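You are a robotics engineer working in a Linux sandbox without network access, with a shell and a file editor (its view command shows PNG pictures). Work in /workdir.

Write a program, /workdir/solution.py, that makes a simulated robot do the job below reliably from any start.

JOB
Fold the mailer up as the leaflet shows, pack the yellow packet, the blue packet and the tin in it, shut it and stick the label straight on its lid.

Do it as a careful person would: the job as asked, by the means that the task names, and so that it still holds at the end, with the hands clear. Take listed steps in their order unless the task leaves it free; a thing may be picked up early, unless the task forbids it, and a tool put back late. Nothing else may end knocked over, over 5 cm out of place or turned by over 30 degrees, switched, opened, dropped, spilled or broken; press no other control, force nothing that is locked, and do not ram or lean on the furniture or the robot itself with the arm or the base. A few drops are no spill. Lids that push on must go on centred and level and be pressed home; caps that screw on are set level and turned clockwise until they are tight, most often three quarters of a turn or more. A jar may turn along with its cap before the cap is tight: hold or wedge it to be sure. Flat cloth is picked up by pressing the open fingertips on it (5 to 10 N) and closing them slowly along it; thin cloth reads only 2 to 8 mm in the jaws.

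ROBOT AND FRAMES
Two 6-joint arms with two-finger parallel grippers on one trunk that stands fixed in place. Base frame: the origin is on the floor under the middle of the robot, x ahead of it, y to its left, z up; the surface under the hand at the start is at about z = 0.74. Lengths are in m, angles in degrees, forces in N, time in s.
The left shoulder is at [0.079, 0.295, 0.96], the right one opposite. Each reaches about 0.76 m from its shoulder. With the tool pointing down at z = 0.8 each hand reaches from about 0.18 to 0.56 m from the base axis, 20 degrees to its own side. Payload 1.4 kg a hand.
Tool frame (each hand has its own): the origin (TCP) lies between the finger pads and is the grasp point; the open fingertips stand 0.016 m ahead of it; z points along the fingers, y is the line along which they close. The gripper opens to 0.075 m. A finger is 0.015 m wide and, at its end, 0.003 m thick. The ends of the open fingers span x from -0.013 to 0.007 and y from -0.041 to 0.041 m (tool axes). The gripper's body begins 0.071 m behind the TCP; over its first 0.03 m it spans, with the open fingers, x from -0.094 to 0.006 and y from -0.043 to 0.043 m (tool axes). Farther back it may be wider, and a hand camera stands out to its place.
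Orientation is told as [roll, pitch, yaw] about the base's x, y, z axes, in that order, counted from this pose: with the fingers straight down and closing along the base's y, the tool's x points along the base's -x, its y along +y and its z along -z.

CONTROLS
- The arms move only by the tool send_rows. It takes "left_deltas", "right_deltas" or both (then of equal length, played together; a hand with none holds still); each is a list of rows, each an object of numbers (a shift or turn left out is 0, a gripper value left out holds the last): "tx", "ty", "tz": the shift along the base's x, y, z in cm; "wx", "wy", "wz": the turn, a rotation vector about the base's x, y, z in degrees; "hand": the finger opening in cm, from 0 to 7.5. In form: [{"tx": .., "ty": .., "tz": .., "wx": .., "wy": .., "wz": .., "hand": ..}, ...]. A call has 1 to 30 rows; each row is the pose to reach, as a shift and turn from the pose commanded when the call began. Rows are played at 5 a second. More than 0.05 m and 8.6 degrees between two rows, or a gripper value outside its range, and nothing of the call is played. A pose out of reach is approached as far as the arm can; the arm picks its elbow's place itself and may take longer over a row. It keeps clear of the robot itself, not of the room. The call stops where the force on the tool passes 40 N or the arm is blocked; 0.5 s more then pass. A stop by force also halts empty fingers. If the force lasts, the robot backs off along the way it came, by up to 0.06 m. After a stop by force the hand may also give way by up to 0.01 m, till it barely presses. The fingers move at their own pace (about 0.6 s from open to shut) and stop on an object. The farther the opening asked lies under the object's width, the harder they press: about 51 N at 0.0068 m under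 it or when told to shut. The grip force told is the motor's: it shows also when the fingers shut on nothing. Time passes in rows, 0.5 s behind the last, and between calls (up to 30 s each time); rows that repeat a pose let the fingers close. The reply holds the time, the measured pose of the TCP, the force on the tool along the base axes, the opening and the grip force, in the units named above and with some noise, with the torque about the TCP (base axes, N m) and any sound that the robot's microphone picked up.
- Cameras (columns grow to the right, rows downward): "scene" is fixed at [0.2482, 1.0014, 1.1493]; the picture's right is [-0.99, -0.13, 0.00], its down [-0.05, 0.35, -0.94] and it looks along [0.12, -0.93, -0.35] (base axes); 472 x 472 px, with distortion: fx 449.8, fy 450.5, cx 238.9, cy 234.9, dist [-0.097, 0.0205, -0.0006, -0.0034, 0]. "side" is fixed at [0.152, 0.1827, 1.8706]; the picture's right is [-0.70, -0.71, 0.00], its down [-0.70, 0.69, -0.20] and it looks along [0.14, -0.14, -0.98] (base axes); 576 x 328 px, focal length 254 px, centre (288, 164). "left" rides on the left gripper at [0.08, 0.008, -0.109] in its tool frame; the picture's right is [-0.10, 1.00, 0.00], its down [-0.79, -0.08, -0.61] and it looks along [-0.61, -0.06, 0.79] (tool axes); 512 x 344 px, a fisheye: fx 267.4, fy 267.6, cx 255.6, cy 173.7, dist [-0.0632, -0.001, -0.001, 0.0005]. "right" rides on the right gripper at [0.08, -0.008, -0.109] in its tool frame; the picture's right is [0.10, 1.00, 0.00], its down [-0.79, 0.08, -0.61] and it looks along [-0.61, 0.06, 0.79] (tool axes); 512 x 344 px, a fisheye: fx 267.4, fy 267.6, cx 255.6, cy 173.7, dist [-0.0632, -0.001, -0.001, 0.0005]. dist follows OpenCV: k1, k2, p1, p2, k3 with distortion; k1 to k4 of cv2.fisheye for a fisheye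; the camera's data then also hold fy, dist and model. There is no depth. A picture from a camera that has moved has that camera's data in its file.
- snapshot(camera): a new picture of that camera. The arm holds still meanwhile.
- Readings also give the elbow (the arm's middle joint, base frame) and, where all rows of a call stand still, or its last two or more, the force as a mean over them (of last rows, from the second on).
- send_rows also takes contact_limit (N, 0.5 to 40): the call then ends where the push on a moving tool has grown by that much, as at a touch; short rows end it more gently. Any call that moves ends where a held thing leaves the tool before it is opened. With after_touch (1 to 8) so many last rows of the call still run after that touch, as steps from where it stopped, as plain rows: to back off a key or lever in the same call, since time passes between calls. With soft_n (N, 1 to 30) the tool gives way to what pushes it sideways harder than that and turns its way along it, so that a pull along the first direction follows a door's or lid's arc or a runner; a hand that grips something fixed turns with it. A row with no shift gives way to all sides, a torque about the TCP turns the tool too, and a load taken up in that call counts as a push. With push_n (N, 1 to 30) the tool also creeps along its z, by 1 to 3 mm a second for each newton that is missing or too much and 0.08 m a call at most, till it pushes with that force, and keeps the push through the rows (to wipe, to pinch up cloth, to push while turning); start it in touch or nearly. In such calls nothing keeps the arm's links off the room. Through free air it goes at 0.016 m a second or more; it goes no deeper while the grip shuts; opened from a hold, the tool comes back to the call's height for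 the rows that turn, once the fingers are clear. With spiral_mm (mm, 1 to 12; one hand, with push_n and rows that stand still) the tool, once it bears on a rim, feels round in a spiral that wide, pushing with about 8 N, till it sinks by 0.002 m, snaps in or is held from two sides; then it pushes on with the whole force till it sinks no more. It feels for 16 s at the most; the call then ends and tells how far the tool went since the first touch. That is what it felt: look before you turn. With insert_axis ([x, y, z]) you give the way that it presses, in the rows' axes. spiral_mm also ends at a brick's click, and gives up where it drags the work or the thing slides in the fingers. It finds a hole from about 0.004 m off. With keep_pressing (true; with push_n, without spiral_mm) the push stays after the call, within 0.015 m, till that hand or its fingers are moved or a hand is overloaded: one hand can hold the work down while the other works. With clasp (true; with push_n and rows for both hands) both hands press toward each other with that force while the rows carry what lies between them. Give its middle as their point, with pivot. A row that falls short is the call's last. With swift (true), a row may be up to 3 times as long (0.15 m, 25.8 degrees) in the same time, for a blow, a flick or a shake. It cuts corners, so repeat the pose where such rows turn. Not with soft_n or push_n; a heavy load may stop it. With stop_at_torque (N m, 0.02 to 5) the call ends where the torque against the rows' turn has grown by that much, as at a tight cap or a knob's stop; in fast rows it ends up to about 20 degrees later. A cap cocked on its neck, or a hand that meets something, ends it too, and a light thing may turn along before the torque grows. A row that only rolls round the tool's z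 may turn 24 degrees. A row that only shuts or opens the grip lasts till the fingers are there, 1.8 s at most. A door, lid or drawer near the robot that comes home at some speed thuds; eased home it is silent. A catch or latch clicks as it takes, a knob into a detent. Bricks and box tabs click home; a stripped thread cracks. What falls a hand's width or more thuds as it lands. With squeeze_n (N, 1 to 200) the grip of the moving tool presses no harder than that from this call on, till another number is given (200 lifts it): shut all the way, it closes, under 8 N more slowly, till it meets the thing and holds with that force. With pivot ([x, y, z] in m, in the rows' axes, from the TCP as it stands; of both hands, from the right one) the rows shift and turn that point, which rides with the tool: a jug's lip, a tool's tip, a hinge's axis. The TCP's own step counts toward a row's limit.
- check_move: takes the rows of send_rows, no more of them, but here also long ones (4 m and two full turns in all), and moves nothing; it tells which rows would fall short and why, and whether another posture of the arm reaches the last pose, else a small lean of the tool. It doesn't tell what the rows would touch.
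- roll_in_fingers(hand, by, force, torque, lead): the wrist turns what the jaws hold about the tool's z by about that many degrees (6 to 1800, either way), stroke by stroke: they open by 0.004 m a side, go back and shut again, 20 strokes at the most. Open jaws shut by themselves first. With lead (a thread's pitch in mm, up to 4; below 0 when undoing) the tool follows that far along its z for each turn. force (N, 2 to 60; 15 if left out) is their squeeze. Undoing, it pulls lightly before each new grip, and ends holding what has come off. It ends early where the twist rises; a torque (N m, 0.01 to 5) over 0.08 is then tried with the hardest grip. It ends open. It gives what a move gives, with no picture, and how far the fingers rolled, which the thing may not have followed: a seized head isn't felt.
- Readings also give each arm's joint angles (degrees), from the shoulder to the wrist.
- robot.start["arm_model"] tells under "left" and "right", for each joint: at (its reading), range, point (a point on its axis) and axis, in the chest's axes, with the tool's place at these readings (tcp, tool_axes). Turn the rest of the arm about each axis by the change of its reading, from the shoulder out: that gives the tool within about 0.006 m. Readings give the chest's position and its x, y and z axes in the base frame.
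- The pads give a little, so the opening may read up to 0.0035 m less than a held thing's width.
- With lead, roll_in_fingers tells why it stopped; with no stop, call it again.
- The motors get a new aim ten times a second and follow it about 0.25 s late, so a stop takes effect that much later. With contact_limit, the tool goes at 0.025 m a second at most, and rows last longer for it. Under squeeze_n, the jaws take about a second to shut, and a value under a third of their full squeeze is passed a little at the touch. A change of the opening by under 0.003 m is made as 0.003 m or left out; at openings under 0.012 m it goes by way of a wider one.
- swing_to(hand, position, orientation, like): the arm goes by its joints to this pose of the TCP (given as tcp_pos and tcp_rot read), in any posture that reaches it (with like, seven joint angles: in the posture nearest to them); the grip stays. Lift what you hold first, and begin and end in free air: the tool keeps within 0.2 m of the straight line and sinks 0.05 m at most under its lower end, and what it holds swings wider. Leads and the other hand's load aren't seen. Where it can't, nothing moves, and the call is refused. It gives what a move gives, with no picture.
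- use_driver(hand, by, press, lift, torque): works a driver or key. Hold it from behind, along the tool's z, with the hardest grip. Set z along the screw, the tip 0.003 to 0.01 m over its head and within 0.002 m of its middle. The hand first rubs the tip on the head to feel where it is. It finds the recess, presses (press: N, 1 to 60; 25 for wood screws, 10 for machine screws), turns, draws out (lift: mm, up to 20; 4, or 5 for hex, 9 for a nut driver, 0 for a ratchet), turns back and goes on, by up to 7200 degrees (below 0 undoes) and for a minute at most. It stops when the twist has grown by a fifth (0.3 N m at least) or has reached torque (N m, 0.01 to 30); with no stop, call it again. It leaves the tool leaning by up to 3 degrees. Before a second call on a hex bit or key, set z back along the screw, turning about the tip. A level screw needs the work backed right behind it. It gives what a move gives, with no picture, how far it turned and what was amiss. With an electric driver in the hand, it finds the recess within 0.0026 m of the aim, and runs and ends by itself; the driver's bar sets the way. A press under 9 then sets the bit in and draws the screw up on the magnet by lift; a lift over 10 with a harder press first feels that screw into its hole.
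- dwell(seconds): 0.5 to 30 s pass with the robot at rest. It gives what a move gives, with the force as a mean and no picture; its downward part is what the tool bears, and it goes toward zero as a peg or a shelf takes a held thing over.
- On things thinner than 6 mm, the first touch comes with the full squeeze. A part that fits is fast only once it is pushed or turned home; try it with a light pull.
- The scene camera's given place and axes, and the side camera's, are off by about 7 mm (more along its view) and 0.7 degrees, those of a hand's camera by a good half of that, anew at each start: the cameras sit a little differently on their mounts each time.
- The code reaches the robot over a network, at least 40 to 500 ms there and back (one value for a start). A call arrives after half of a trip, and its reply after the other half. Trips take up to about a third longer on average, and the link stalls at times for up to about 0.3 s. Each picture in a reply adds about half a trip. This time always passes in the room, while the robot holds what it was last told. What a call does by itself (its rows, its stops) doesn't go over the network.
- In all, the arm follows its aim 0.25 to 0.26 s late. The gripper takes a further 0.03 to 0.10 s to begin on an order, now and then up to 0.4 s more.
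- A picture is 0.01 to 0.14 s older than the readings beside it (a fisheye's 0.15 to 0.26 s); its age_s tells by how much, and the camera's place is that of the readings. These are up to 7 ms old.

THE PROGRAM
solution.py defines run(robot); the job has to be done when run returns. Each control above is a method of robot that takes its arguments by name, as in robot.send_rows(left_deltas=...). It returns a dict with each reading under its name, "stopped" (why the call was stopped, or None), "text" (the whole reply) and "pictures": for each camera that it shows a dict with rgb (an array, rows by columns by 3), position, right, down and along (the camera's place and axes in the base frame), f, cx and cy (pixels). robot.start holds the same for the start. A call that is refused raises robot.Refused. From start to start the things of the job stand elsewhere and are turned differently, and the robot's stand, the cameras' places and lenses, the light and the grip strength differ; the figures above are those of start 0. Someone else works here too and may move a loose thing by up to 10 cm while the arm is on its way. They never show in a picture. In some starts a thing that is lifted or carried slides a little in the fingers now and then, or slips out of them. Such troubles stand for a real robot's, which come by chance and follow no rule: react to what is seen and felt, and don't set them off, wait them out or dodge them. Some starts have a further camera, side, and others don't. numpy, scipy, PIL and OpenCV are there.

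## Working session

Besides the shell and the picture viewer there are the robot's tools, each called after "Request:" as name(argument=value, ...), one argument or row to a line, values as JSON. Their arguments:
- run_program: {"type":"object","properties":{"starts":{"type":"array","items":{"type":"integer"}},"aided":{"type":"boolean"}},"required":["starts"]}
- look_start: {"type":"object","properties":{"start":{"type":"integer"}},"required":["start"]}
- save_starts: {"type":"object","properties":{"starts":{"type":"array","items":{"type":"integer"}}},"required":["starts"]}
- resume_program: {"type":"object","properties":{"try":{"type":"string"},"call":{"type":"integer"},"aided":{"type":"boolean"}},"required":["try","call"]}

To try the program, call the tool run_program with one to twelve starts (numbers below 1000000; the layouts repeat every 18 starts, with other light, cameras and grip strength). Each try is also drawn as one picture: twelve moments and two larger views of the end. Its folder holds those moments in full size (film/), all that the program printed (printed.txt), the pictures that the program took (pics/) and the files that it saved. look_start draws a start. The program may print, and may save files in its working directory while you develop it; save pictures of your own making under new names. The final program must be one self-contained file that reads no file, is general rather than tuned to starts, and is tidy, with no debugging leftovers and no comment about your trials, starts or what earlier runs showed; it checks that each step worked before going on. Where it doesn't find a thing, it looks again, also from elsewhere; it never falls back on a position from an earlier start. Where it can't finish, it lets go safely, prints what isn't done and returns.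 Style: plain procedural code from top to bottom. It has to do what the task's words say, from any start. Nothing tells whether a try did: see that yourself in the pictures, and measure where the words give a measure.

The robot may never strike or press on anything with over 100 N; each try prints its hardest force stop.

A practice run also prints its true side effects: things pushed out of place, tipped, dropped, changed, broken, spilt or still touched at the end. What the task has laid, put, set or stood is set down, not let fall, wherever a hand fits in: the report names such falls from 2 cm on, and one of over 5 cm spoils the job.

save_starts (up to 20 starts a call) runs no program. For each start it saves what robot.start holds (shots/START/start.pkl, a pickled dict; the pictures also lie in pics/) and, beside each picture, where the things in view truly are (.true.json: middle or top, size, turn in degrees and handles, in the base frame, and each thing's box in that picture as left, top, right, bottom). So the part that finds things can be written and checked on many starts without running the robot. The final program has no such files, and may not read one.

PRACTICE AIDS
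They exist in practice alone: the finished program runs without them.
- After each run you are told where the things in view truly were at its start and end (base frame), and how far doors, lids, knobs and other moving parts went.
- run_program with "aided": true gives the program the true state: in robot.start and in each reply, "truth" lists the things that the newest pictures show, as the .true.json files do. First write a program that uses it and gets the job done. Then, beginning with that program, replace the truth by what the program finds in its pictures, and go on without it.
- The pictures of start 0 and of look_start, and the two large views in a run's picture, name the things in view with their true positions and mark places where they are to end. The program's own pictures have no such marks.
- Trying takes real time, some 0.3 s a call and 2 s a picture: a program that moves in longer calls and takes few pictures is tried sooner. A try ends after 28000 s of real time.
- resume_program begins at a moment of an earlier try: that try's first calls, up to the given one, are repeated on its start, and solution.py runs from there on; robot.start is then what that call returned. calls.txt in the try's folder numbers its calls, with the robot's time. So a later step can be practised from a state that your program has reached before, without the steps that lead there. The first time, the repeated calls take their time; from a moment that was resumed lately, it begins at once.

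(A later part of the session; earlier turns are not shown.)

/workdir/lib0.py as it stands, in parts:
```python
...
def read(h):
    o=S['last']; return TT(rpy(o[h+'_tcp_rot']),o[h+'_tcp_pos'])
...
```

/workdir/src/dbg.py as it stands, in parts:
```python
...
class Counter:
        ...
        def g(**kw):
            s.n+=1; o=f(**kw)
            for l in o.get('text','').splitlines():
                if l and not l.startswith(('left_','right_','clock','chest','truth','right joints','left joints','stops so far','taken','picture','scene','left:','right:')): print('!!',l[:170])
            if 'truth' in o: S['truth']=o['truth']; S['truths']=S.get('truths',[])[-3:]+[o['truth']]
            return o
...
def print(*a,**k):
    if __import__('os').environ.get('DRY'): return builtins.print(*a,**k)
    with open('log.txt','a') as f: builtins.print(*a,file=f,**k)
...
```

```bash
cd /workdir; cp -r src tmp/src_084; grep -n "" runs/084_start206/log.txt | sed -n '/CK face_robot/,$p' | grep -v "^[0-9]*:!!" | cut -c1-190 | head -60
```

```text
95:CK face_robot 219
96:LOC 14 t478 share 0.92 doubt 1.3 moved 2,-5,0 err -1.4,-2.2,0.4 t0 front 90(1)/90 back 76(1)/77
97:ear r t489 102,-30,27 e 0,-8,-3 F 3,-4,1 w0.0 rfe=68 bw=77 |402 167 742 -80 t0
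98:ear r t491 67,-24,35 e -2,-0,2 F 2,-0,0 w0.0 rfe=135 bw=77 |402 167 742 -80 t0
99:ear r t493 58,-34,36 e -1,-2,2 F 2,-1,1 w0.0 rfe=157 bw=77 |402 167 742 -80 t0
100:ear r t496 55,-39,34 e -2,-3,0 F 0,2,-0 w0.0 rfe=166 bw=77 |401 167 742 -80 t0
101:#DBG ahead 3.9
102:ears r t500 174,-22,44 e 3,-0,-1 F -1,2,-2 w0.0 rfe=94 bw=77 |401 167 742 -80 t0
103:LOC 15 t506 share 0.77 doubt 1.0 moved 1,1,-0 err -0.1,-1.1,-0.4 t0 front 91(1)/84 back 76(1)/77
104:lid l t520 -59,87,158 e 3,-5,-0 F -0,-0,0 w2.1 lid=7 rfe=94 |414 168 742 -81 t0
105:LOC 16 t522 share 0.83 doubt 1.0 moved 0,12,0 err -1.0,-2.2,0.7 t0 back 91(1)/nan lid 2(2)/-0
106:#DBG lean -6.2718130870833235
107:LOC 17 t526 share 0.82 doubt 1.0 moved 0,-0,-0 err -0.7,-2.4,0.7 t0 
108:#DBG lean -3.3953070372268357
109:ear r t536 102,21,43 e 1,-0,-4 F 2,1,-2 w0.0 rbe=75 rfe=94 |412 169 741 -82 t0
110:ear r t539 69,23,48 e 0,-1,-1 F 2,-3,1 w0.0 rbe=132 rfe=94 fw=84 |413 168 742 -81 t0
111:ear r t540 57,33,52 e -2,1,3 F 1,-1,0 w0.0 rbe=156 rfe=94 fw=84 |414 168 742 -81 t0
112:ear r t544 54,40,55 e -3,4,6 F 1,-1,1 w0.0 rbe=167 rfe=94 fw=84 |414 168 742 -81 t0
113:#DBG ahead 4.9
114:ears r t548 172,21,61 e 0,-1,-1 F 0,2,-0 w0.0 rbe=94 |414 168 741 -81 t0
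115:LOC 18 t548 share 0.77 doubt 1.0 moved 1,0,-0 err 0.3,-2.3,0.5 t0 
116:CK rears 258
117:tilted l t556 -62,50,162 e 2,2,4 F 3,-1,5 w2.1  |413 173 780 -81 t15
118:under r t560 206,-26,65 e 1,-2,-1 F 1,1,-1 w0.0 riw=8 rwt=8 row=25 rbe=94 |412 169 742 -81 t0
119:LOC 19 t560 share 0.71 doubt 1.2 moved -3,-1,-0 err -1.4,-2.0,0.0 t0 right outer 26(1)/25
120:#DBG lean -3.837260092371345
121:raised r t565 126,-18,105 e 44,6,-20 F 13,-3,1 w0.0 row=64 rbe=94 |414 181 742 -82 t1
122:rolled r t576 125,2,40 e 44,-10,10 F 2,-1,2 w29.4 riw=53 rwt=98 row=11 rfe=94 lid=4 rbe=94 |433 196 742 -80 t0
123:LOC 20 t576 share 0.67 doubt 1.3 moved -20,26,2 err 1.2,-1.1,1.1 t0 
124:CK rrolled 276
125:pinched t582 w0.0 5.8 102.6 65.7 X87.9 z22.7 F2,-1,2 e15,1,2 |443 194 -79 t0
126:LOC 21 t582 share 0.74 doubt 1.6 moved 3,10,1 err 1.1,-0.7,1.0 t0 
127:eased t587 w0.0 6.0 102.7 67.5 X87.6 z20.3 F1,-4,4 e2,-3,6 |445 193 -78 t0
128:press 10 t590 w0.0 10.1 105.3 67.3 X86.1 z16.8 F3,-4,12 e-0,-3,2 |444 193 -78 t0
129:press 18 t592 w0.0 10.5 106.3 67.0 X85.9 z15.8 F4,-5,19 e-2,-4,-1 |444 193 -78 t0
130:press 18 t594 w19.5 6.5 106.8 67.7 X86.9 z14.5 F5,-4,18 e6,-1,-2 |444 195 -77 t0
131:press 23 t596 w19.5 6.2 107.0 67.7 X87.0 z14.3 F7,-5,23 e5,-2,-3 |444 195 -77 t0
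132:off t599 w24.3 6.2 107.8 67.1 X86.9 z14.0 F2,-2,2 e7,1,2 |444 195 -77 t0
133:pinched t602 w0.0 12.9 106.2 63.9 X85.0 z19.7 F3,-3,3 e2,-1,1 |445 194 -77 t0
134:LOC 22 t602 share 0.60 doubt 1.2 moved -1,2,2 err -0.2,-0.9,0.8 t0 
135:eased t606 w0.0 13.2 106.4 64.2 X85.0 z19.0 F3,-5,3 e3,-1,7 |446 194 -76 t0
136:press 10 t608 w0.0 15.5 114.8 66.0 X86.0 z5.3 F-0,-1,9 e-1,-3,-7 |446 194 -76 t0
137:press 18 t611 w0.0 17.0 114.2 63.6 X84.9 z9.0 F2,-3,13 e-6,-5,-14 |446 194 -76 t0
138:press 18 t613 w18.9 0.0 91.6 88.1 X89.8 z8.5 F1,-2,12 e-8,-5,-14 |446 192 -76 t0
139:press 23 t615 w18.9 0.0 91.5 88.2 X89.8 z8.5 F2,-3,18 e-9,-6,-16 |446 192 -76 t0
140:off t618 w24.0 0.0 86.4 91.7 X90.4 z10.5 F-1,-1,-1 e-7,-2,-7 |446 192 -77 t0
141:pinched t621 w0.0 9.4 67.1 52.4 X118.0 z77.4 F-1,-1,0 e-2,-6,-9 |444 188 -77 t0
142:LOC 23 t621 share 0.47 doubt 2.5 moved 7,-13,-4 err 1.7,-11.2,-3.2 t0 
143:eased t625 w0.0 9.4 67.1 52.4 X118.0 z77.4 F2,-4,1 e0,-7,-2 |444 188 -77 t0
144:press 10 t627 w0.0 9.5 67.1 52.4 X117.9 z77.4 F-0,-1,7 e-5,-7,-11 |444 188 -77 t0
145:press 18 t630 w0.0 9.5 67.1 52.4 X117.9 z77.4 F2,-4,14 e-7,-9,-14 |444 188 -77 t0
146:press 18 t632 w19.8 9.5 67.0 52.4 X118.0 z77.5 F-0,-2,12 e-14,-8,-14 |444 187 -77 t0
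147:press 23 t634 w19.8 9.5 67.0 52.4 X118.0 z77.5 F-2,-0,16 e-15,-9,-15 |444 187 -77 t0
148:off t636 w23.7 9.5 67.0 52.4 X118.0 z77.5 F-2,-1,-1 e-12,-7,-8 |444 187 -77 t0
149:pinched t640 w0.0 9.7 66.8 52.2 X118.2 z77.9 F0,-3,1 e-13,-15,-8 |442 181 -79 t0
150:LOC 24 t640 share 0.59 doubt 1.2 moved 13,1,-3 err 0.3,6.2,0.2 t0 
151:eased t644 w0.0 9.7 66.8 52.2 X118.2 z77.9 F5,-6,1 e-6,-12,-1 |445 186 -80 t0
152:press 10 t647 w0.0 9.7 66.8 52.2 X118.2 z77.9 F4,-4,11 e-7,-14,-4 |445 186 -80 t0
153:press 18 t649 w0.0 9.7 66.8 52.2 X118.2 z77.9 F2,-2,18 e-8,-14,-6 |445 186 -80 t0
154:press 18 t651 w19.8 9.7 66.8 52.1 X118.3 z78.0 F-1,-1,14 e-12,-13,-9 |445 185 -80 t0
```

```bash
cd /workdir; grep -E "DBG again|DBG stop|wide search|unchanged|slipped|DBG hook|label pressed|DBG inside|Stopped|DBG stuck" runs/084_*/log.txt | sed 's/runs.084_start//; s/.log.txt//' | grep -v "DBG inside" | cut -c1-200; grep -h "DBG inside" runs/084_*/log.txt | awk '{printf "%s %.2f; ", $3,$NF}'
```

```text
201:#DBG hook blue packet 32
201:#DBG hook tin 32
201:#DBG hook tin 32
201:#DBG hook tin 32
201:#DBG hook tin 32
201:#DBG hook tin 32
201:#DBG unchanged? 0.5095541401273885 0.46706586826347307
201:label pressed t1128 w0.00 [0.472, -0.1, 0.814] [17. -2. 74.] yaw -76.0/-76 tilt 5 [0.812, 0.816]
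201:#DBG stuck 0.9681282 [0.0103 0.0093 0.    ]
204:#DBG stop [] stopped in row 30 (left hand): the held thing left the tool; the commanded pose is now the measured one
204:#DBG again the blue packet slipped out again and again ('blue packet',)
204:label pressed t1082 w0.00 [0.471, -0.062, 0.814] [12.  1. 74.] yaw -68.0/-68 tilt 3 [0.812, 0.816]
204:#DBG stuck 0.96722054 [ 0.0084  0.0103 -3.    ]
205:label pressed t973 w0.00 [0.439, -0.065, 0.814] [15. -4. 74.] yaw -82.0/-82 tilt 3 [0.811, 0.816]
205:#DBG stuck 0.96687984 [ 0.0149  0.0049 -1.    ]
206:#DBG hook yellow packet 32
206:#DBG slipped
206:Stopped because the right wall's tabs did not go home. Not done: the side walls, packing, the lid's flaps, shutting, the label.
208:#DBG again the label could not be taken off its feeder ((1, 5),)
208:label pressed t1014 w0.00 [0.448, -0.083, 0.814] [13.  4. 74.] yaw -83.0/-83 tilt 2 [0.812, 0.816]
208:#DBG stuck 0.9667035 [0.0128 0.0254 0.    ]
209:#DBG hook tin 32
209:#DBG hook tin 32
209:#DBG hook blue packet 32
209:#DBG hook blue packet 32
209:label pressed t1103 w0.00 [0.433, -0.079, 0.814] [14. -4. 74.] yaw -84.0/-83 tilt 3 [0.812, 0.816]
209:#DBG stuck 0.96115065 [0.0145 0.0031 1.    ]
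214:#DBG slipped
214:label pressed t1078 w0.00 [0.464, -0.028, 0.814] [ 9.  7. 74.] yaw -68.0/-69 tilt 3 [0.812, 0.817]
214:#DBG stuck 0.9721231 [ 0.0123  0.0169 -0.    ]
215:#DBG hook tin 32
215:label pressed t1168 w0.00 [0.443, -0.085, 0.814] [16.  1. 74.] yaw -83.0/-82 tilt 3 [0.812, 0.816]
215:#DBG stuck 0.9678146 [0.0162 0.0078 0.    ]
219:#DBG hook blue packet 32
219:#DBG hook tin 32
219:#DBG hook blue packet 8.982226246980412
219:label pressed t1234 w0.00 [0.482, -0.09, 0.814] [12.  3. 74.] yaw -73.0/-73 tilt 3 [0.812, 0.816]
219:#DBG stuck 0.96244407 [0.008  0.0216 3.    ]
224:#DBG hook yellow packet 32
224:#DBG slipped
224:#DBG stop [] stopped in row 4 (left hand): the held thing left the tool; the commanded pose is now the measured one
224:label pressed t1261 w0.00 [0.465, -0.047, 0.814] [13.  1. 74.] yaw -65.0/-65 tilt 3 [0.812, 0.816]
224:#DBG stuck 0.97325486 [0.0117 0.009  1.    ]
227:#DBG hook tin 32
227:#DBG hook tin 32
227:#DBG hook blue packet 32
227:#DBG hook blue packet 32
227:#DBG stop [] stopped in row 1 (right hand): the force on the tool passed its limit at 40 N (the readings are from after the stop); the commanded pose is now the measured one
227:#DBG again the tuck flap could not be folded ()
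227:label pressed t1247 w0.00 [0.447, -0.058, 0.815] [ 10. -10.  75.] yaw -67.0/-67 tilt 2 [0.814, 0.816]
227:#DBG stuck 0.96143925 [ 0.01   -0.0022 -1.    ]
232:#DBG stop [] stopped in row 5 (left hand): the held thing left the tool; the commanded pose is now the measured one
232:label pressed t1060 w0.00 [0.433, -0.047, 0.814] [15. -1. 74.] yaw -79.0/-78 tilt 3 [0.812, 0.816]
232:#DBG stuck 0.962165 [ 0.016  -0.0014 -0.    ]
yellow 0.15; blue 0.15; tin 0.16; yellow 0.15; blue 0.00; blue 0.19; tin 0.17; yellow 0.19; blue 0.16; tin 0.17; yellow 0.15; blue 0.14; tin 0.16; yellow 0.20; blue 0.19; tin 0.14; yellow 0.22; blue 0.15; tin 0.17; yellow 0.21; blue 0.19; tin 0.15; yellow 0.14; blue 0.14; tin 0.16; yellow 0.21; blue 0.18; tin 0.17; yellow 0.20; blue 0.19; tin 0.14; yellow 0.20; blue 0.18; tin 0.17; 
```

```bash
cd /workdir; cat > tmp/r1.py <<'EOF'
import glob,re,sys
for f in sorted(sum((glob.glob(f'runs/{r}_*/log.txt') for r in sys.argv[1:]),[])):
    L=open(f).read().splitlines(); out=f[5:17]
    for i,l in enumerate(L):
        if l.startswith('raised'):
            lean=[x for x in L[:i] if 'DBG lean' in x][-1].split()[-1]
            loc=[x for x in L[:i] if x.startswith('LOC')][-1]; m=re.search(r'err (\S+),(\S+),(\S+)',loc)
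            bw=re.search(r'bw=(\d+)',l); e=re.search(r' e (\S+) F (\S+)',l)
            n=0
            for x in L[i:]:
                if x.startswith('pinched'): n+=1
                if x.startswith('CK') and 'rolled' not in x: break
            p=[x for x in L[i:] if x.startswith('pinched')][0].split()
            out+=' | %s lean %5.1f errY %4s bw %s e %-10s n%d top %s'%(l[7],float(lean),m[2] if m else '',bw[1] if bw else '--',e[1],n,p[4])
    print(out)
EOF
python3 tmp/r1.py 072 080 084
```

```text
072_start142 | r lean  -1.9 errY  2.5 bw -- e -3,-0,3    n1 top 70.2 | l lean  -0.3 errY  1.6 bw -- e -0,-1,-2   n1 top 69.4
072_start143 | r lean  -3.4 errY -1.1 bw -- e -1,-0,4    n1 top 68.8 | l lean   3.7 errY -1.0 bw -- e 1,1,1      n1 top 70.0
072_start147 | r lean  -2.7 errY -1.9 bw -- e -3,0,2     n1 top 69.4 | l lean   4.3 errY -3.3 bw -- e 0,-1,-0    n1 top 75.5
072_start150 | r lean   0.6 errY  0.1 bw -- e -2,-0,2    n1 top 69.0 | l lean   1.0 errY  0.4 bw -- e 1,-1,0     n1 top 78.3
072_start151 | r lean   0.0 errY -0.4 bw -- e -2,-0,2    n1 top 68.6 | l lean  -0.8 errY  0.4 bw -- e 2,-2,-1    n1 top 69.2
072_start152 | r lean  -2.4 errY -0.1 bw -- e -1,1,3     n1 top 68.9 | l lean   1.3 errY  0.9 bw -- e 3,-2,-3    n1 top 67.8
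072_start153
072_start154 | r lean  -3.3 errY  1.8 bw -- e -2,1,3     n1 top 70.2 | l lean   1.3 errY  1.6 bw -- e 2,-0,-1    n1 top 71.8
072_start155 | r lean  -1.0 errY -1.3 bw -- e -3,-0,2    n1 top 69.7 | l lean   1.1 errY -2.0 bw -- e 1,-2,0     n1 top 77.2
072_start156 | r lean  -2.3 errY -0.5 bw -- e -3,0,3     n1 top 68.5 | l lean  -0.0 errY  0.6 bw -- e 0,-1,1     n1 top 74.5
080_start162 | r lean  -2.6 errY  0.2 bw -- e -1,1,1     n1 top 69.7 | l lean   3.6 errY -2.5 bw -- e 1,-1,0     n1 top 68.9
080_start163 | r lean  -4.3 errY -0.3 bw -- e 0,-1,1     n1 top 68.6 | l lean   0.8 errY  1.3 bw -- e 1,-1,0     n1 top 70.2
080_start164 | r lean   1.8 errY -1.8 bw -- e -2,1,3     n1 top 69.4 | l lean   1.6 errY -1.6 bw -- e 3,-0,0     n1 top 74.2
080_start166 | r lean  -0.9 errY  1.2 bw -- e -3,1,4     n1 top 68.7 | l lean   3.0 errY -0.5 bw -- e 2,0,-1     n1 top 74.3
080_start167 | r lean  -0.3 errY  1.4 bw -- e -2,0,2     n2 top 69.4 | l lean   0.4 errY  1.7 bw -- e -0,-1,1    n1 top 72.6
080_start169 | r lean  -0.2 errY -0.1 bw -- e -4,-2,5    n1 top 68.2 | l lean  -0.2 errY -0.1 bw -- e 3,-0,-1    n1 top 67.2
080_start171 | r lean   2.7 errY -1.8 bw -- e -1,-3,1    n1 top 69.0 | l lean   0.5 errY -2.7 bw -- e -0,-4,6    n1 top 75.2
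080_start174 | r lean  -1.9 errY -0.2 bw -- e -2,-0,2    n1 top 69.3 | l lean   1.7 errY -1.1 bw -- e 1,-1,-1    n1 top 75.8
080_start175 | r lean   0.4 errY -0.3 bw -- e -2,-1,1    n1 top 71.4 | l lean   2.0 errY -1.0 bw -- e 1,-1,0     n1 top 68.4
080_start176 | r lean  -2.9 errY -0.5 bw -- e -2,0,3     n1 top 67.5 | l lean   3.2 errY -2.0 bw -- e 1,-1,-0    n1 top 74.6
080_start177 | r lean  -4.0 errY -0.9 bw -- e -1,-0,1    n2 top 69.1 | l lean  -0.6 errY -0.1 bw -- e 1,-1,-0    n1 top 67.9
080_start189 | r lean   0.3 errY  0.3 bw -- e -3,-1,3    n1 top 72.9 | l lean   0.2 errY  0.7 bw -- e 1,-1,-1    n1 top 69.2
084_start201 | r lean  -1.9 errY -3.3 bw -- e -1,-1,3    n1 top 71.5 | l lean  -0.0 errY -4.0 bw -- e 1,0,-0     n1 top 68.0
084_start204 | r lean  -4.7 errY -2.3 bw -- e -1,-0,2    n1 top 69.8 | l lean   2.4 errY -0.2 bw -- e 0,0,-0     n1 top 68.7
084_start205 | r lean  -2.5 errY -0.6 bw -- e -2,-0,3    n1 top 68.8 | l lean   1.3 errY  1.4 bw -- e 2,-1,-1    n1 top 72.9
084_start206 | r lean  -3.8 errY -2.0 bw -- e 44,6,-20   n5 top 102.6
084_start208 | r lean  -2.1 errY  0.8 bw -- e -2,-1,1    n1 top 69.3 | l lean   0.8 errY  0.7 bw -- e 2,-1,1     n1 top 68.6
084_start209 | r lean  -3.2 errY -0.1 bw -- e -1,1,3     n1 top 66.9 | l lean   2.3 errY -0.5 bw -- e 1,0,-1     n1 top 74.8
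084_start214 | r lean  -2.4 errY  0.4 bw -- e -1,-0,3    n1 top 68.6 | l lean   4.3 errY -5.6 bw -- e 1,-1,-0    n1 top 67.4
084_start215 | r lean  -4.8 errY -1.2 bw -- e -1,-1,1    n1 top 68.0 | l lean   4.7 errY -1.5 bw -- e 1,-0,-0    n1 top 73.9
084_start219 | r lean   2.6 errY -1.9 bw -- e -2,-0,3    n1 top 68.4 | l lean   2.8 errY -3.6 bw -- e 1,0,-1     n1 top 69.4
084_start224 | r lean  -0.6 errY -1.3 bw -- e -2,-1,4    n2 top 68.4 | l lean   0.0 errY -0.2 bw -- e 3,-1,-1    n1 top 72.1
084_start227 | r lean  -3.4 errY -1.5 bw -- e -3,-0,3    n2 top 69.5 | l lean   1.7 errY -0.6 bw -- e -1,-3,-3   n1 top 74.9
084_start232 | r lean  -1.4 errY  0.2 bw -- e -1,-0,1    n1 top 69.5 | l lean   0.7 errY  1.0 bw -- e 1,-2,-1    n1 top 70.2
```

```bash
cd /workdir; grep -n "" runs/084_start227/log.txt | sed -n '/CK pack /,$p' | grep -v "^[0-9]*:!!" | cut -c1-170 | head -75
```

```text
218:CK pack 476
219:LOC 37 t942 share 0.78 doubt 1.2 moved 0,-1,0 err -1.5,-0.8,0.5 t0 lid -21(1)/nan
220:round l t955 -68,77,116 e -2,-2,-5 F -0,0,0 w75.1 lid=-23 |408 89 741 -83 t0
221:gripped l t958 -67,53,123 e -1,-1,-3 F -0,2,-0 w2.3 lid=-3 |411 90 743 -82 t1
222:LOC 38 t963 share 0.89 doubt 1.1 moved -0,-1,-0 err -0.6,-0.2,0.4 t0 lid -2(1)/-2
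223:tuck 15 6.0 r t971 32,27,218 e 2,-11,-17 F -1,9,0 w0.0 llw=4 tf=15 lid=3 |403 92 742 -88 t0
224:tuck 35 3.0 r t973 32,27,218 e 2,4,-11 F -1,6,1 w0.0 llw=4 tf=15 lid=4 |403 91 741 -88 t0
225:tuck 55 2.4 r t974 32,23,217 e 2,14,1 F -0,6,3 w0.0 llw=3 tf=18 lid=4 |403 91 741 -88 t0
226:tuck 55 4.2 r t976 32,20,215 e 2,13,-1 F 1,5,4 w0.0 llw=4 tf=22 lid=4 |403 91 741 -88 t0
227:tuck 75 5.5 r t977 31,18,204 e 1,19,5 F 0,4,6 w0.0 llw=3 tf=33 lid=4 |403 91 741 -88 t0
228:tuck 75 7.5 r t978 31,10,193 e 1,12,-6 F -0,5,6 w0.0 llw=3 tf=61 lid=4 |403 91 741 -88 t0
229:tuck 95 6.9 r t980 39,-16,152 e 9,-13,-27 F -0,-1,2 w0.0 tf=111 |407 89 742 -84 t0
230:tuck 117 2.0 r t982 37,-10,141 e 7,-11,-17 F -0,1,2 w0.0 tf=120 |408 89 741 -83 t0
231:tuck 140 2.0 r t983 38,5,127 e 8,-8,-12 F 2,-3,1 w0.0 tf=134 |410 88 742 -82 t0
232:tucked r t987 163,4,203 e 3,-4,-9 F -0,-1,1 w0.0 tf=61 |410 88 742 -82 t0
233:LOC 39 t987 share 0.84 doubt 1.2 moved 2,4,1 err -0.6,0.0,0.5 t0 tuck 59(1)/61
234:#DBG again the tuck flap could not be folded ()
235:tuck 15 6.0 r t994 27,-3,214 e -3,-41,-21 F -1,4,1 w0.0 tf=64 |414 91 742 -83 t0
236:tuck 35 2.0 r t996 32,6,211 e 2,-18,-18 F -0,0,0 w0.0 tf=64 |414 91 741 -83 t0
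237:tuck 55 2.0 r t997 33,-5,200 e 3,-14,-16 F -1,2,1 w0.0 tf=75 |414 91 741 -83 t0
238:tuck 75 2.0 r t999 34,-11,183 e 4,-11,-16 F -0,1,0 w0.0 tf=91 |414 91 741 -83 t0
239:tuck 95 2.0 r t1001 33,-12,165 e 3,-9,-14 F -1,2,1 w0.0 tf=106 |414 91 741 -83 t0
240:tuck 117 2.0 r t1002 32,-4,149 e 2,-5,-9 F 1,-1,2 w0.0 tf=121 |414 91 741 -83 t0
241:tuck 140 2.0 r t1004 33,9,129 e 3,-5,-9 F 2,-3,1 w0.0 tf=139 |414 91 741 -83 t0
242:tucked r t1008 161,3,202 e 1,-4,-10 F -1,2,0 w0.0 tf=68 |415 91 742 -82 t0
243:LOC 40 t1008 share 0.81 doubt 1.3 moved -1,4,0 err -0.3,-0.8,0.9 t0 tuck 65(1)/68
244:wing r t1020 39,34,130 e 3,-3,-6 F 1,-1,0 w0.0 rlw=165 tf=68 |413 92 741 -83 t0
245:#DBG ahead -3.2
246:winged r t1024 156,5,118 e 2,-5,-8 F -1,-3,0 w0.0 rlw=95 tf=68 |413 92 741 -83 t0
247:LOC 41 t1024 share 0.85 doubt 1.0 moved -2,-2,-1 err -0.5,-1.4,1.2 t0 right wing 88(6)/95 lid 1(2)/0
248:front r t1031 32,-58,44 e 2,-3,-7 F 1,1,-0 w2.3  |411 93 742 -84 t0
249:LOC 42 t1036 share 0.87 doubt 1.0 moved -3,-3,-1 err -2.2,-2.4,0.6 t0 lid 2(1)/0
250:wing l t1053 -40,59,130 e -3,-2,-6 F -1,-1,1 w0.0 llw=167 lid=-14 tf=71 |410 94 741 -83 t0
251:#DBG ahead -2.8
252:winged l t1057 -158,7,123 e -4,-2,-4 F 2,-2,-0 w0.0 llw=96 rlw=95 |410 94 742 -83 t0
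253:LOC 43 t1057 share 0.85 doubt 1.0 moved -1,-0,0 err -2.0,-1.8,1.1 t0 left wing 102(4)/96 lid -4(1)/nan
254:LOC 44 t1063 share 0.88 doubt 1.0 moved 2,1,0 err -0.3,-1.2,1.3 t0 lid -1(1)/nan
255:CK fold_flaps 546
256:over l t1071 -11,27,146 e -1,-11,-3 F -0,-1,2 w65.5 tf=114 lid=9 llw=96 rlw=95 |418 94 741 -86 t0
257:shut 5 l t1072 -11,14,143 e -1,-9,-6 F 1,2,2 w52.2 tf=112 lid=19 llw=96 rlw=95 |419 95 741 -85 t0
258:shut 22 l t1074 -12,2,140 e -2,-2,-5 F 0,2,2 w44.1 tf=114 lid=25 llw=96 rlw=95 |411 95 741 -85 t0
259:LOC 45 t1074 share 0.89 doubt 1.7 moved -3,2,-3 err -2.6,-0.6,0.4 t0 lid 23(1)/25 tuck 115(1)/114
260:shut 40 l t1078 -12,-15,121 e -2,-1,-4 F 1,1,1 w43.8 tf=114 lid=43 llw=96 rlw=95 |411 95 741 -85 t0
261:shut 52 l t1080 -12,-23,108 e -2,-0,-3 F 1,1,2 w43.8 tf=114 lid=54 llw=96 rlw=95 |411 95 741 -85 t0
262:shut 65 l t1081 -13,-29,94 e -3,2,-0 F 0,0,3 w44.1 tf=113 lid=64 llw=96 rlw=95 |411 95 741 -85 t0
263:shut 66 l t1083 -13,-29,96 e -3,5,-1 F -0,-1,1 w43.8 tf=106 lid=65 llw=96 rlw=95 |411 95 741 -85 t0
264:shut 70 l t1085 -12,-35,94 e -2,3,-4 F -1,-0,2 w43.8 tf=104 lid=72 llw=96 rlw=95 |409 95 741 -84 t0
265:shut 80 l t1088 -13,-53,79 e -3,3,-4 F 1,2,2 w73.7 tf=97 lid=81 llw=96 rlw=95 |403 96 741 -83 t0
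266:pressed l t1091 -14,-54,69 e -4,4,-2 F -1,-1,10 w73.7 tf=88 lid=92 llw=96 |402 96 741 -83 t0
267:LOC 46 t1096 share 0.88 doubt 1.4 moved -4,-6,-0 err -1.2,0.4,1.0 t0 lid 89(1)/92
268:home l t1105 -2,-36,73 e -2,-6,-4 F -1,-1,14 w0.0 lid=92 tf=88 llw=96 rlw=95 |402 96 741 -83 t0
269:LOC 47 t1111 share 0.94 doubt 1.2 moved 1,-2,-0 err 0.1,-1.4,0.8 t0 lid 88(1)/92
270:CK shut 575
271:see label [   0.473   -0.324 -115.5  ] err 3,1,-0.4
272:LOC 48 t1136 share 0.97 doubt 1.2 moved 1,28,-4 err 1.0,-0.3,0.8 t0 
273:CK pushed 587
274:#DBG way (1, 0) 10.772073390176983 [  0.4534  -0.0482 -66.2812]
275:#DBG fit_label 0.9838709677419355 [-2.3669  1.5722 -2.3498]
276:#DBG fit_label 0.9838709677419355 [-2.3335  1.548  -2.2575]
277:#DBG fit_label 0.9838709677419355 [-2.3505  1.5741 -2.3075]
278:hover t1146 w74.8 near 3,-53.3,39.6 far 19,58 lab [ 0.  0. -0.] -115.0 0 [-1.  1.]
279:hooked t1156 w74.8 near 3,-39.9,-3.4 far 33,13 lab [-0.  1.  5.] -115.0 0 [0. 9.]
280:closing t1163 w19.1 near 2,-26.9,0.1 far -8,5 lab [-0.  5. 14.] -115.0 11 [ 0. 29.]
281:off t1172 w0.3 near 3,27.9,101.2 far 28,101 lab [ 2. 29. 89.] -114.0 77 [ 45. 133.]
282:#DBG spots 0.43671837
283:LOC 49 t1176 share 0.91 doubt 1.9 moved -6,2,-0 err -4.7,1.7,0.7 t0 
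284:label above t1179 w0.30 [0.46, -0.052, 0.883] [  8.  12. 143.] yaw -66.0/-67 tilt 63 [0.842, 0.923]
285:label laid t1186 w0.30 [0.446, -0.06, 0.83] [10. -4. 90.] yaw -66.0/-67 tilt 7 [0.815, 0.846]
286:label lifted t1206 w74.80 [0.446, -0.058, 0.814] [ 10. -11.  74.] yaw -67.0/-67 tilt 1 [0.813, 0.816]
287:label pressed t1247 w0.00 [0.447, -0.058, 0.815] [ 10. -10.  75.] yaw -67.0/-67 tilt 2 [0.814, 0.816]
288:#DBG stuck 0.96143925 [ 0.01   -0.0022 -1.    ]
289:LOC 50 t1258 share 0.86 doubt 1.7 moved -5,6,-1 err -3.1,-1.6,-0.0 t0 lid 101(2)/nan
290:CK label_mailer 645
291:The mailer is folded, packed, shut and labelled.
```

```bash
cd /workdir; sed -n '/CK pushed/,$p' runs/084_start208/log.txt | grep -v '^!!' | cut -c1-170; echo; sed -n '/CK lean/,/CK pack /p' runs/084_start204/log.txt | cut -c1-150 | sed -n '8,32p'
```

```text
CK pushed 517
#DBG way (1, 5) 17.47135675268276 [  0.4333  -0.0667 -81.7386]
#DBG fit_label 0.9838709677419355 [-3.5641  1.2332 -1.2601]
#DBG fit_label 0.9838709677419355 [-3.53    1.2036 -1.2145]
#DBG fit_label 0.9838709677419355 [-3.5387  1.1966 -1.2214]
hover t897 w75.0 near 1,-51.2,45.6 far 22,64 lab [ 0.  0. -0.] -102.0 0 [-1.  1.]
hooked t906 w75.0 near -1,-34.8,4.1 far 38,22 lab [ 0.  3. 10.] -102.0 0 [ 0. 20.]
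closing t912 w21.1 near -2,-25.0,9.0 far -5,14 lab [-1. 22.  1.] -102.0 2 [0. 2.]
off t920 w0.0 near -3,30.5,107.1 far 31,107 lab [-1. 22.  1.] -102.0 2 [0. 2.]
#DBG spots 1.3874718
#DBG again the label could not be taken off its feeder ((1, 5),)
#DBG fit_label 1.0 [-4.1402 22.994  -1.0995]
#DBG fit_label 1.0 [-4.1381 23.018  -1.1173]
#DBG fit_label 1.0 [-4.1811 23.0373 -1.1543]
hover t923 w74.8 near 1,-50.8,44.7 far 22,63 lab [-1. 22.  1.] -102.0 2 [0. 2.]
hooked t932 w75.0 near -4,-11.4,4.5 far 61,22 lab [-1. 26. 10.] -102.0 0 [ 0. 21.]
closing t938 w19.3 near -2,-5.8,9.0 far 13,14 lab [-0. 30. 13.] -103.0 0 [ 0. 26.]
off t946 w0.1 near -3,52.3,107.8 far 52,108 lab [-4. 58. 80.] -102.0 78 [ 36. 125.]
#DBG spots 0.4414826
LOC 45 t950 share 0.93 doubt 1.5 moved -7,2,0 err -1.8,-0.2,-0.2 t0 
label above t952 w0.10 [0.446, -0.081, 0.876] [ 12.  22. 136.] yaw -82.0/-83 tilt 63 [0.836, 0.916]
label laid t959 w0.10 [0.435, -0.084, 0.827] [13. 12. 87.] yaw -83.0/-83 tilt 2 [0.814, 0.84]
label lifted t977 w75.00 [0.448, -0.083, 0.814] [13.  4. 74.] yaw -83.0/-83 tilt 3 [0.812, 0.816]
label pressed t1014 w0.00 [0.448, -0.083, 0.814] [13.  4. 74.] yaw -83.0/-83 tilt 2 [0.812, 0.816]
#DBG stuck 0.9667035 [0.0128 0.0254 0.    ]
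LOC 46 t1023 share 0.90 doubt 1.7 moved -2,20,-1 err 1.5,-2.4,-0.9 t0 lid 89(2)/91
CK label_mailer 587
The mailer is folded, packed, shut and labelled.

see tin [ 0.523  0.538 75.069] err -6,0,0.7
see blue packet [ 0.44   0.537 74.876] err -6,-3,-0.5
see tin [ 0.519  0.538 74.249] err -6,-3,-0.1
see yellow packet [ 0.301  0.516 64.722] err 1,-4,0.4
see yellow packet [ 0.303  0.524 64.486] err -7,-6,0.1
picked l t687 -450,-56,5 e -1,-2,-1 F 0,0,0 w44.6 lid=-23 |416 84 741 -83 t0
LOC 30 t695 share 0.86 doubt 1.6 moved -2,0,-1 err 2.0,1.3,-0.6 t0 lid -22(1)/nan
set l t702 4,0,6 e -0,-4,-2 F -0,-0,4 w44.6  |416 84 741 -83 t0
#DBG inside yellow packet 0.14583333333333334
packed l t710 -265,3,76 e 1,-1,0 F 1,-3,0 w74.6  |419 85 741 -84 t0
see blue packet [ 0.438  0.542 75.466] err -10,-6,0.1
see tin [ 0.518  0.541 73.856] err -8,-5,-0.5
picked l t724 -448,75,5 e 0,-1,-0 F 0,-1,0 w44.6 lid=-22 |419 85 741 -84 t0
!! stopped in row 30 (left hand): the held thing left the tool; the commanded pose is now the measured one
#DBG stop [] stopped in row 30 (left hand): the held thing left the tool; the commanded pose is now the measured one
LOC 31 t734 share 0.90 doubt 1.7 moved -2,2,-1 err 0.1,-0.1,-0.3 t0 lid -21(1)/nan
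#DBG inside blue packet 0.0
packed l t740 -268,3,77 e -2,-1,1 F 0,1,0 w74.9  |419 85 741 -84 t0
see tin [ 0.517  0.54  74.291] err -7,-6,-0.1
see blue packet [ 0.389  0.363 96.953] err 3,-0,-0.4
see tin [ 0.52   0.532 73.301] err -0,-1,-1.0
#DBG again the blue packet slipped out again and again ('blue packet',)
see blue packet [ 0.385  0.366 97.253] err 6,2,-0.1
picked l t761 -280,-3,3 e -2,-2,-2 F 0,0,0 w44.6  |419 85 741 -84 t0
LOC 32 t772 share 0.86 doubt 1.6 moved -1,2,-1 err -0.6,1.6,-1.1 t0 lid -22(2)/nan
```

```bash
cd /workdir; n=$(grep -n "DBG stop" runs/084_start227/log.txt | cut -d: -f1); sed -n "$((n-8)),$((n+14))p" runs/084_start227/log.txt | cut -c1-175; grep -n -i "force" runs/084_start227/calls.txt | cut -c1-250; ls runs/084_start227 | grep -v "^loc\|^ck_"; grep -l "passed its limit" runs/0[678]*/log.txt
```

```text
LOC 20 t608 share 0.84 doubt 1.0 moved -0,2,0 err -0.4,0.6,1.0 t0 
CK rrolled 293
pinched t614 w8.7 90.1 69.5 110.6 X84.7 z3.0 F2,-3,4 e1,-3,-0 |418 158 -82 t0
LOC 21 t614 share 0.84 doubt 1.1 moved -2,2,1 err -1.5,-0.4,1.1 t0 
eased t617 w8.7 90.3 69.8 110.2 X84.6 z2.9 F2,-4,4 e1,-5,6 |419 157 -81 t0
press 10 t619 w8.7 90.3 69.8 110.2 X84.6 z2.9 F2,-4,14 e1,-6,5 |419 157 -81 t0
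press 18 t622 w8.7 90.3 69.9 110.1 X84.6 z2.9 F4,-5,20 e1,-7,3 |419 157 -81 t0
!! stopped in row 1 (right hand): the force on the tool passed its limit at 40 N (the readings are from after the stop); the commanded pose is now the measured one
#DBG stop [] stopped in row 1 (right hand): the force on the tool passed its limit at 40 N (the readings are from after the stop); the commanded pose is now the measured one
press 18 t626 w20.0 89.3 76.9 94.0 X72.7 z3.3 F3,-5,21 e-2,-7,-4 |420 156 -81 t0
press 23 t628 w20.0 89.3 77.0 93.9 X72.7 z3.3 F3,-3,26 e-3,-8,-4 |420 156 -81 t0
off t631 w24.1 89.3 77.4 93.2 X72.3 z3.3 F-1,-1,4 e-3,-5,-1 |420 156 -81 t0
pinched t634 w8.7 90.3 67.0 113.0 X84.7 z3.2 F3,-2,5 e-1,-4,-6 |421 158 -81 t0
LOC 22 t634 share 0.83 doubt 1.2 moved -5,2,1 err -7.2,-1.6,0.8 t0 
eased t638 w9.6 90.3 68.3 111.7 X84.7 z3.1 F2,-3,3 e1,-5,1 |421 158 -81 t0
press 10 t640 w9.6 90.3 72.1 108.0 X84.6 z2.7 F3,-4,12 e-0,-7,-2 |421 158 -81 t0
!! heard: click, click
press 18 t642 w9.9 90.3 79.9 100.4 X84.7 z1.8 F5,-6,20 e0,-7,-4 |421 158 -81 t0
press 18 t644 w20.0 89.9 87.9 92.5 X84.7 z0.9 F1,-4,19 e-3,-6,-5 |421 158 -81 t0
press 23 t646 w20.0 90.0 93.1 87.3 X84.7 z0.3 F2,-3,24 e-3,-6,-6 |421 158 -81 t0
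off t649 w24.1 89.6 93.1 86.4 X83.6 z0.4 F0,-3,2 e-3,-4,-2 |422 158 -81 t0
LOC 23 t664 share 0.85 doubt 1.1 moved 7,0,0 err -1.2,-0.9,0.1 t0 lid 3(1)/2
CK rside 325
calls.txt
film
film.png
log.txt
pics
printed.txt
solution.py
runs/062_start101/log.txt
runs/062_start102/log.txt
runs/062_start103/log.txt
runs/062_start105/log.txt
runs/062_start108/log.txt
runs/062_start109/log.txt
runs/062_start110/log.txt
runs/063_start111/log.txt
runs/063_start114/log.txt
runs/063_start116/log.txt
runs/063_start121/log.txt
runs/072_start153/log.txt
runs/084_start227/log.txt
```

```bash
cd /workdir; sed -n '/CK set_out/,/CK clear_goods/p' runs/084_start201/log.txt | grep -E "hook|see tin|picked|set " | cut -c1-110; for s in 224 232; do n=$(grep -n "DBG stop" runs/084_start$s/log.txt | cut -d: -f1); sed -n "$((n-3)),$((n-2))p;$((n+1)),$((n+2))p" runs/084_start$s/log.txt | cut -c1-150; done; grep -A2 -B2 "unchanged" runs/084_start201/log.txt | cut -c1-170
```

```text
picked l t129 -376,-24,4 e 0,-2,-1 F 0,-0,0 w44.5  |441 -24 741 -92 t0
set l t136 -545,-46,2 e 1,-3,-3 F 0,-1,3 w44.5  |441 -24 741 -92 t0
see tin [  0.662   0.263 150.751] err -25,6,0.5
see tin [  0.681   0.253 149.036] err -4,6,-1.2
#DBG hook blue packet 32
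see tin [  0.686   0.255 150.573] err 0,11,0.3
see tin [  0.675   0.254 149.982] err -8,4,-0.3
picked l t178 -370,113,4 e -1,-3,-2 F 0,-1,0 w44.5  |441 -24 741 -92 t0
set l t188 -545,34,2 e 0,-4,-3 F -0,1,6 w44.5  |441 -24 741 -92 t0
see tin [  0.669   0.263 149.744] err -18,9,-0.5
#DBG hook tin 32
see tin [  0.672   0.235 162.474] err 2,7,0.2
#DBG hook tin 32
see tin [  0.671   0.234 162.646] err 5,6,0.4
#DBG hook tin 32
see tin [  0.669   0.234 162.408] err 4,6,0.1
#DBG hook tin 32
see tin [  0.667   0.235 162.255] err 5,6,-0.0
#DBG hook tin 32
see tin [  0.662   0.235 161.565] err 4,6,-0.7
see tin [  0.662   0.236 162.255] err 4,7,-0.0
picked l t293 -239,234,5 e 1,0,-2 F -0,1,0 w45.2  |441 -24 741 -92 t0
set l t304 -545,113,2 e -0,-4,-5 F 0,-2,3 w45.2  |441 -24 741 -92 t0
see tin [ 0.548  0.545 74.932] err 12,3,-0.3
over l t1071 -10,28,150 e -0,-12,0 F -1,-2,2 w65.1 tf=114 lid=11 llw=95 rlw=98 |412 101 741 -82 t0
shut 5 l t1072 -12,11,143 e -2,-12,-6 F 0,2,2 w52.2 tf=111 lid=18 llw=94 rlw=98 |416 103 741 -82 t0
shut 22 l t1075 -12,1,142 e -2,-4,-3 F -1,1,1 w44.4 tf=114 lid=22 llw=94 rlw=98 |408 102 741 -82 t0
LOC 45 t1075 share 0.87 doubt 1.5 moved -6,-4,-1 err -5.9,-2.1,0.5 t0 lid 24(1)/22 tuck 115(1)/114
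see tin [  0.462   0.542 105.945] err 9,2,1.0
picked l t757 -442,110,1 e 0,-2,-4 F -0,-0,0 w45.5 lid=-22 |404 108 741 -80 t0
see tin [  0.463   0.539 108.435] err 6,1,1.5
see tin [  0.462   0.54  107.354] err 8,1,0.4
#DBG ahead -1.1
winged l t958 -153,8,127 e 0,-1,1 F -0,2,0 w0.0 llw=94 lwt=87 rlw=96 |437 69 741 -88 t0
#DBG unchanged? 0.5095541401273885 0.46706586826347307
LOC 40 t958 share 0.51 doubt 1.1 moved 2,1,-0 err 3.7,-5.0,2.2 t0 left wing 102(3)/94 lid -4(1)/nan
LOC 41 t962 share 0.76 doubt 1.1 moved 4,2,-1 err 6.1,-3.4,1.8 t0 lid -5(1)/nan
```

```bash
cd /workdir; cat > tmp/h1.py <<'EOF'
import glob,re,sys,numpy as np
for f in sorted(sum((glob.glob(f'runs/{r}_*/log.txt') for r in sys.argv[1:]),[])):
    L=open(f).read().splitlines()
    for i,l in enumerate(L):
        if 'DBG hook' in l:
            n=' '.join(l.split()[2:-1]); g=lambda x:np.array(re.search(r'\[(.*)\]',x)[1].split(),float)
            a=g([x for x in L[:i] if x.startswith('see '+n)][-1]); b=g([x for x in L[i:] if x.startswith('see '+n)][0])
            h=np.degrees(np.arctan2(a[1]-.3,a[0]-.06)); r=lambda p:np.hypot(p[0]-.06,p[1]-.3)*1000
            print(f[14:17],n[:4],'room %.0f r %.0f rel %.0f -> dr %.0f dyaw %.0f'%(float(l.split()[-1]),r(a),(a[2]-h+90)%180-90,r(b)-r(a),(b[2]-a[2]+90)%180-90),end=' | ')
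EOF
python3 tmp/h1.py 072 080 084
```

```text
143 tin room 32 r 614 rel 70 -> dr -81 dyaw -0 | 147 blue room 32 r 574 rel -53 -> dr -77 dyaw 0 | 147 tin room 32 r 608 rel -27 -> dr 15 dyaw 12 | 147 tin room 32 r 623 rel -12 -> dr -28 dyaw 1 | 152 yell room 32 r 611 rel -64 -> dr -69 dyaw 6 | 155 tin room 32 r 649 rel 66 -> dr -80 dyaw 2 | 155 tin room 32 r 569 rel 68 -> dr -85 dyaw -0 | 155 blue room 32 r 654 rel 69 -> dr -77 dyaw -1 | 155 blue room 32 r 577 rel 68 -> dr -84 dyaw 0 | 175 tin room 32 r 585 rel 44 -> dr 93 dyaw -9 | 175 tin room 32 r 678 rel 36 -> dr -80 dyaw 0 | 175 tin room 32 r 598 rel 35 -> dr -91 dyaw 0 | 176 tin room 32 r 563 rel -79 -> dr -73 dyaw 3 | 201 blue room 32 r 574 rel -53 -> dr -75 dyaw 0 | 201 tin room 32 r 610 rel -27 -> dr 5 dyaw 13 | 201 tin room 32 r 615 rel -11 -> dr -1 dyaw 0 | 201 tin room 32 r 615 rel -11 -> dr -2 dyaw -0 | 201 tin room 32 r 613 rel -11 -> dr -2 dyaw -0 | 201 tin room 32 r 610 rel -12 -> dr -5 dyaw -1 | 206 yell room 32 r 611 rel -64 -> dr -68 dyaw 7 | 209 tin room 32 r 650 rel 68 -> dr -84 dyaw 0 | 209 tin room 32 r 567 rel 68 -> dr -84 dyaw -0 | 209 blue room 32 r 652 rel 69 -> dr -75 dyaw -1 | 209 blue room 32 r 577 rel 68 -> dr -84 dyaw -0 | 215 tin room 32 r 613 rel 70 -> dr -83 dyaw 0 | 219 blue room 32 r 575 rel -54 -> dr -78 dyaw 1 | 219 tin room 32 r 610 rel -26 -> dr -60 dyaw 7 | 219 blue room 9 r 477 rel 45 -> dr -57 dyaw -5 | 224 yell room 32 r 612 rel -64 -> dr -68 dyaw 8 | 227 tin room 32 r 650 rel 67 -> dr -84 dyaw 0 | 227 tin room 32 r 565 rel 67 -> dr -85 dyaw 1 | 227 blue room 32 r 652 rel 68 -> dr -76 dyaw -0 | 227 blue room 32 r 576 rel 68 -> dr -84 dyaw -0 | 
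```

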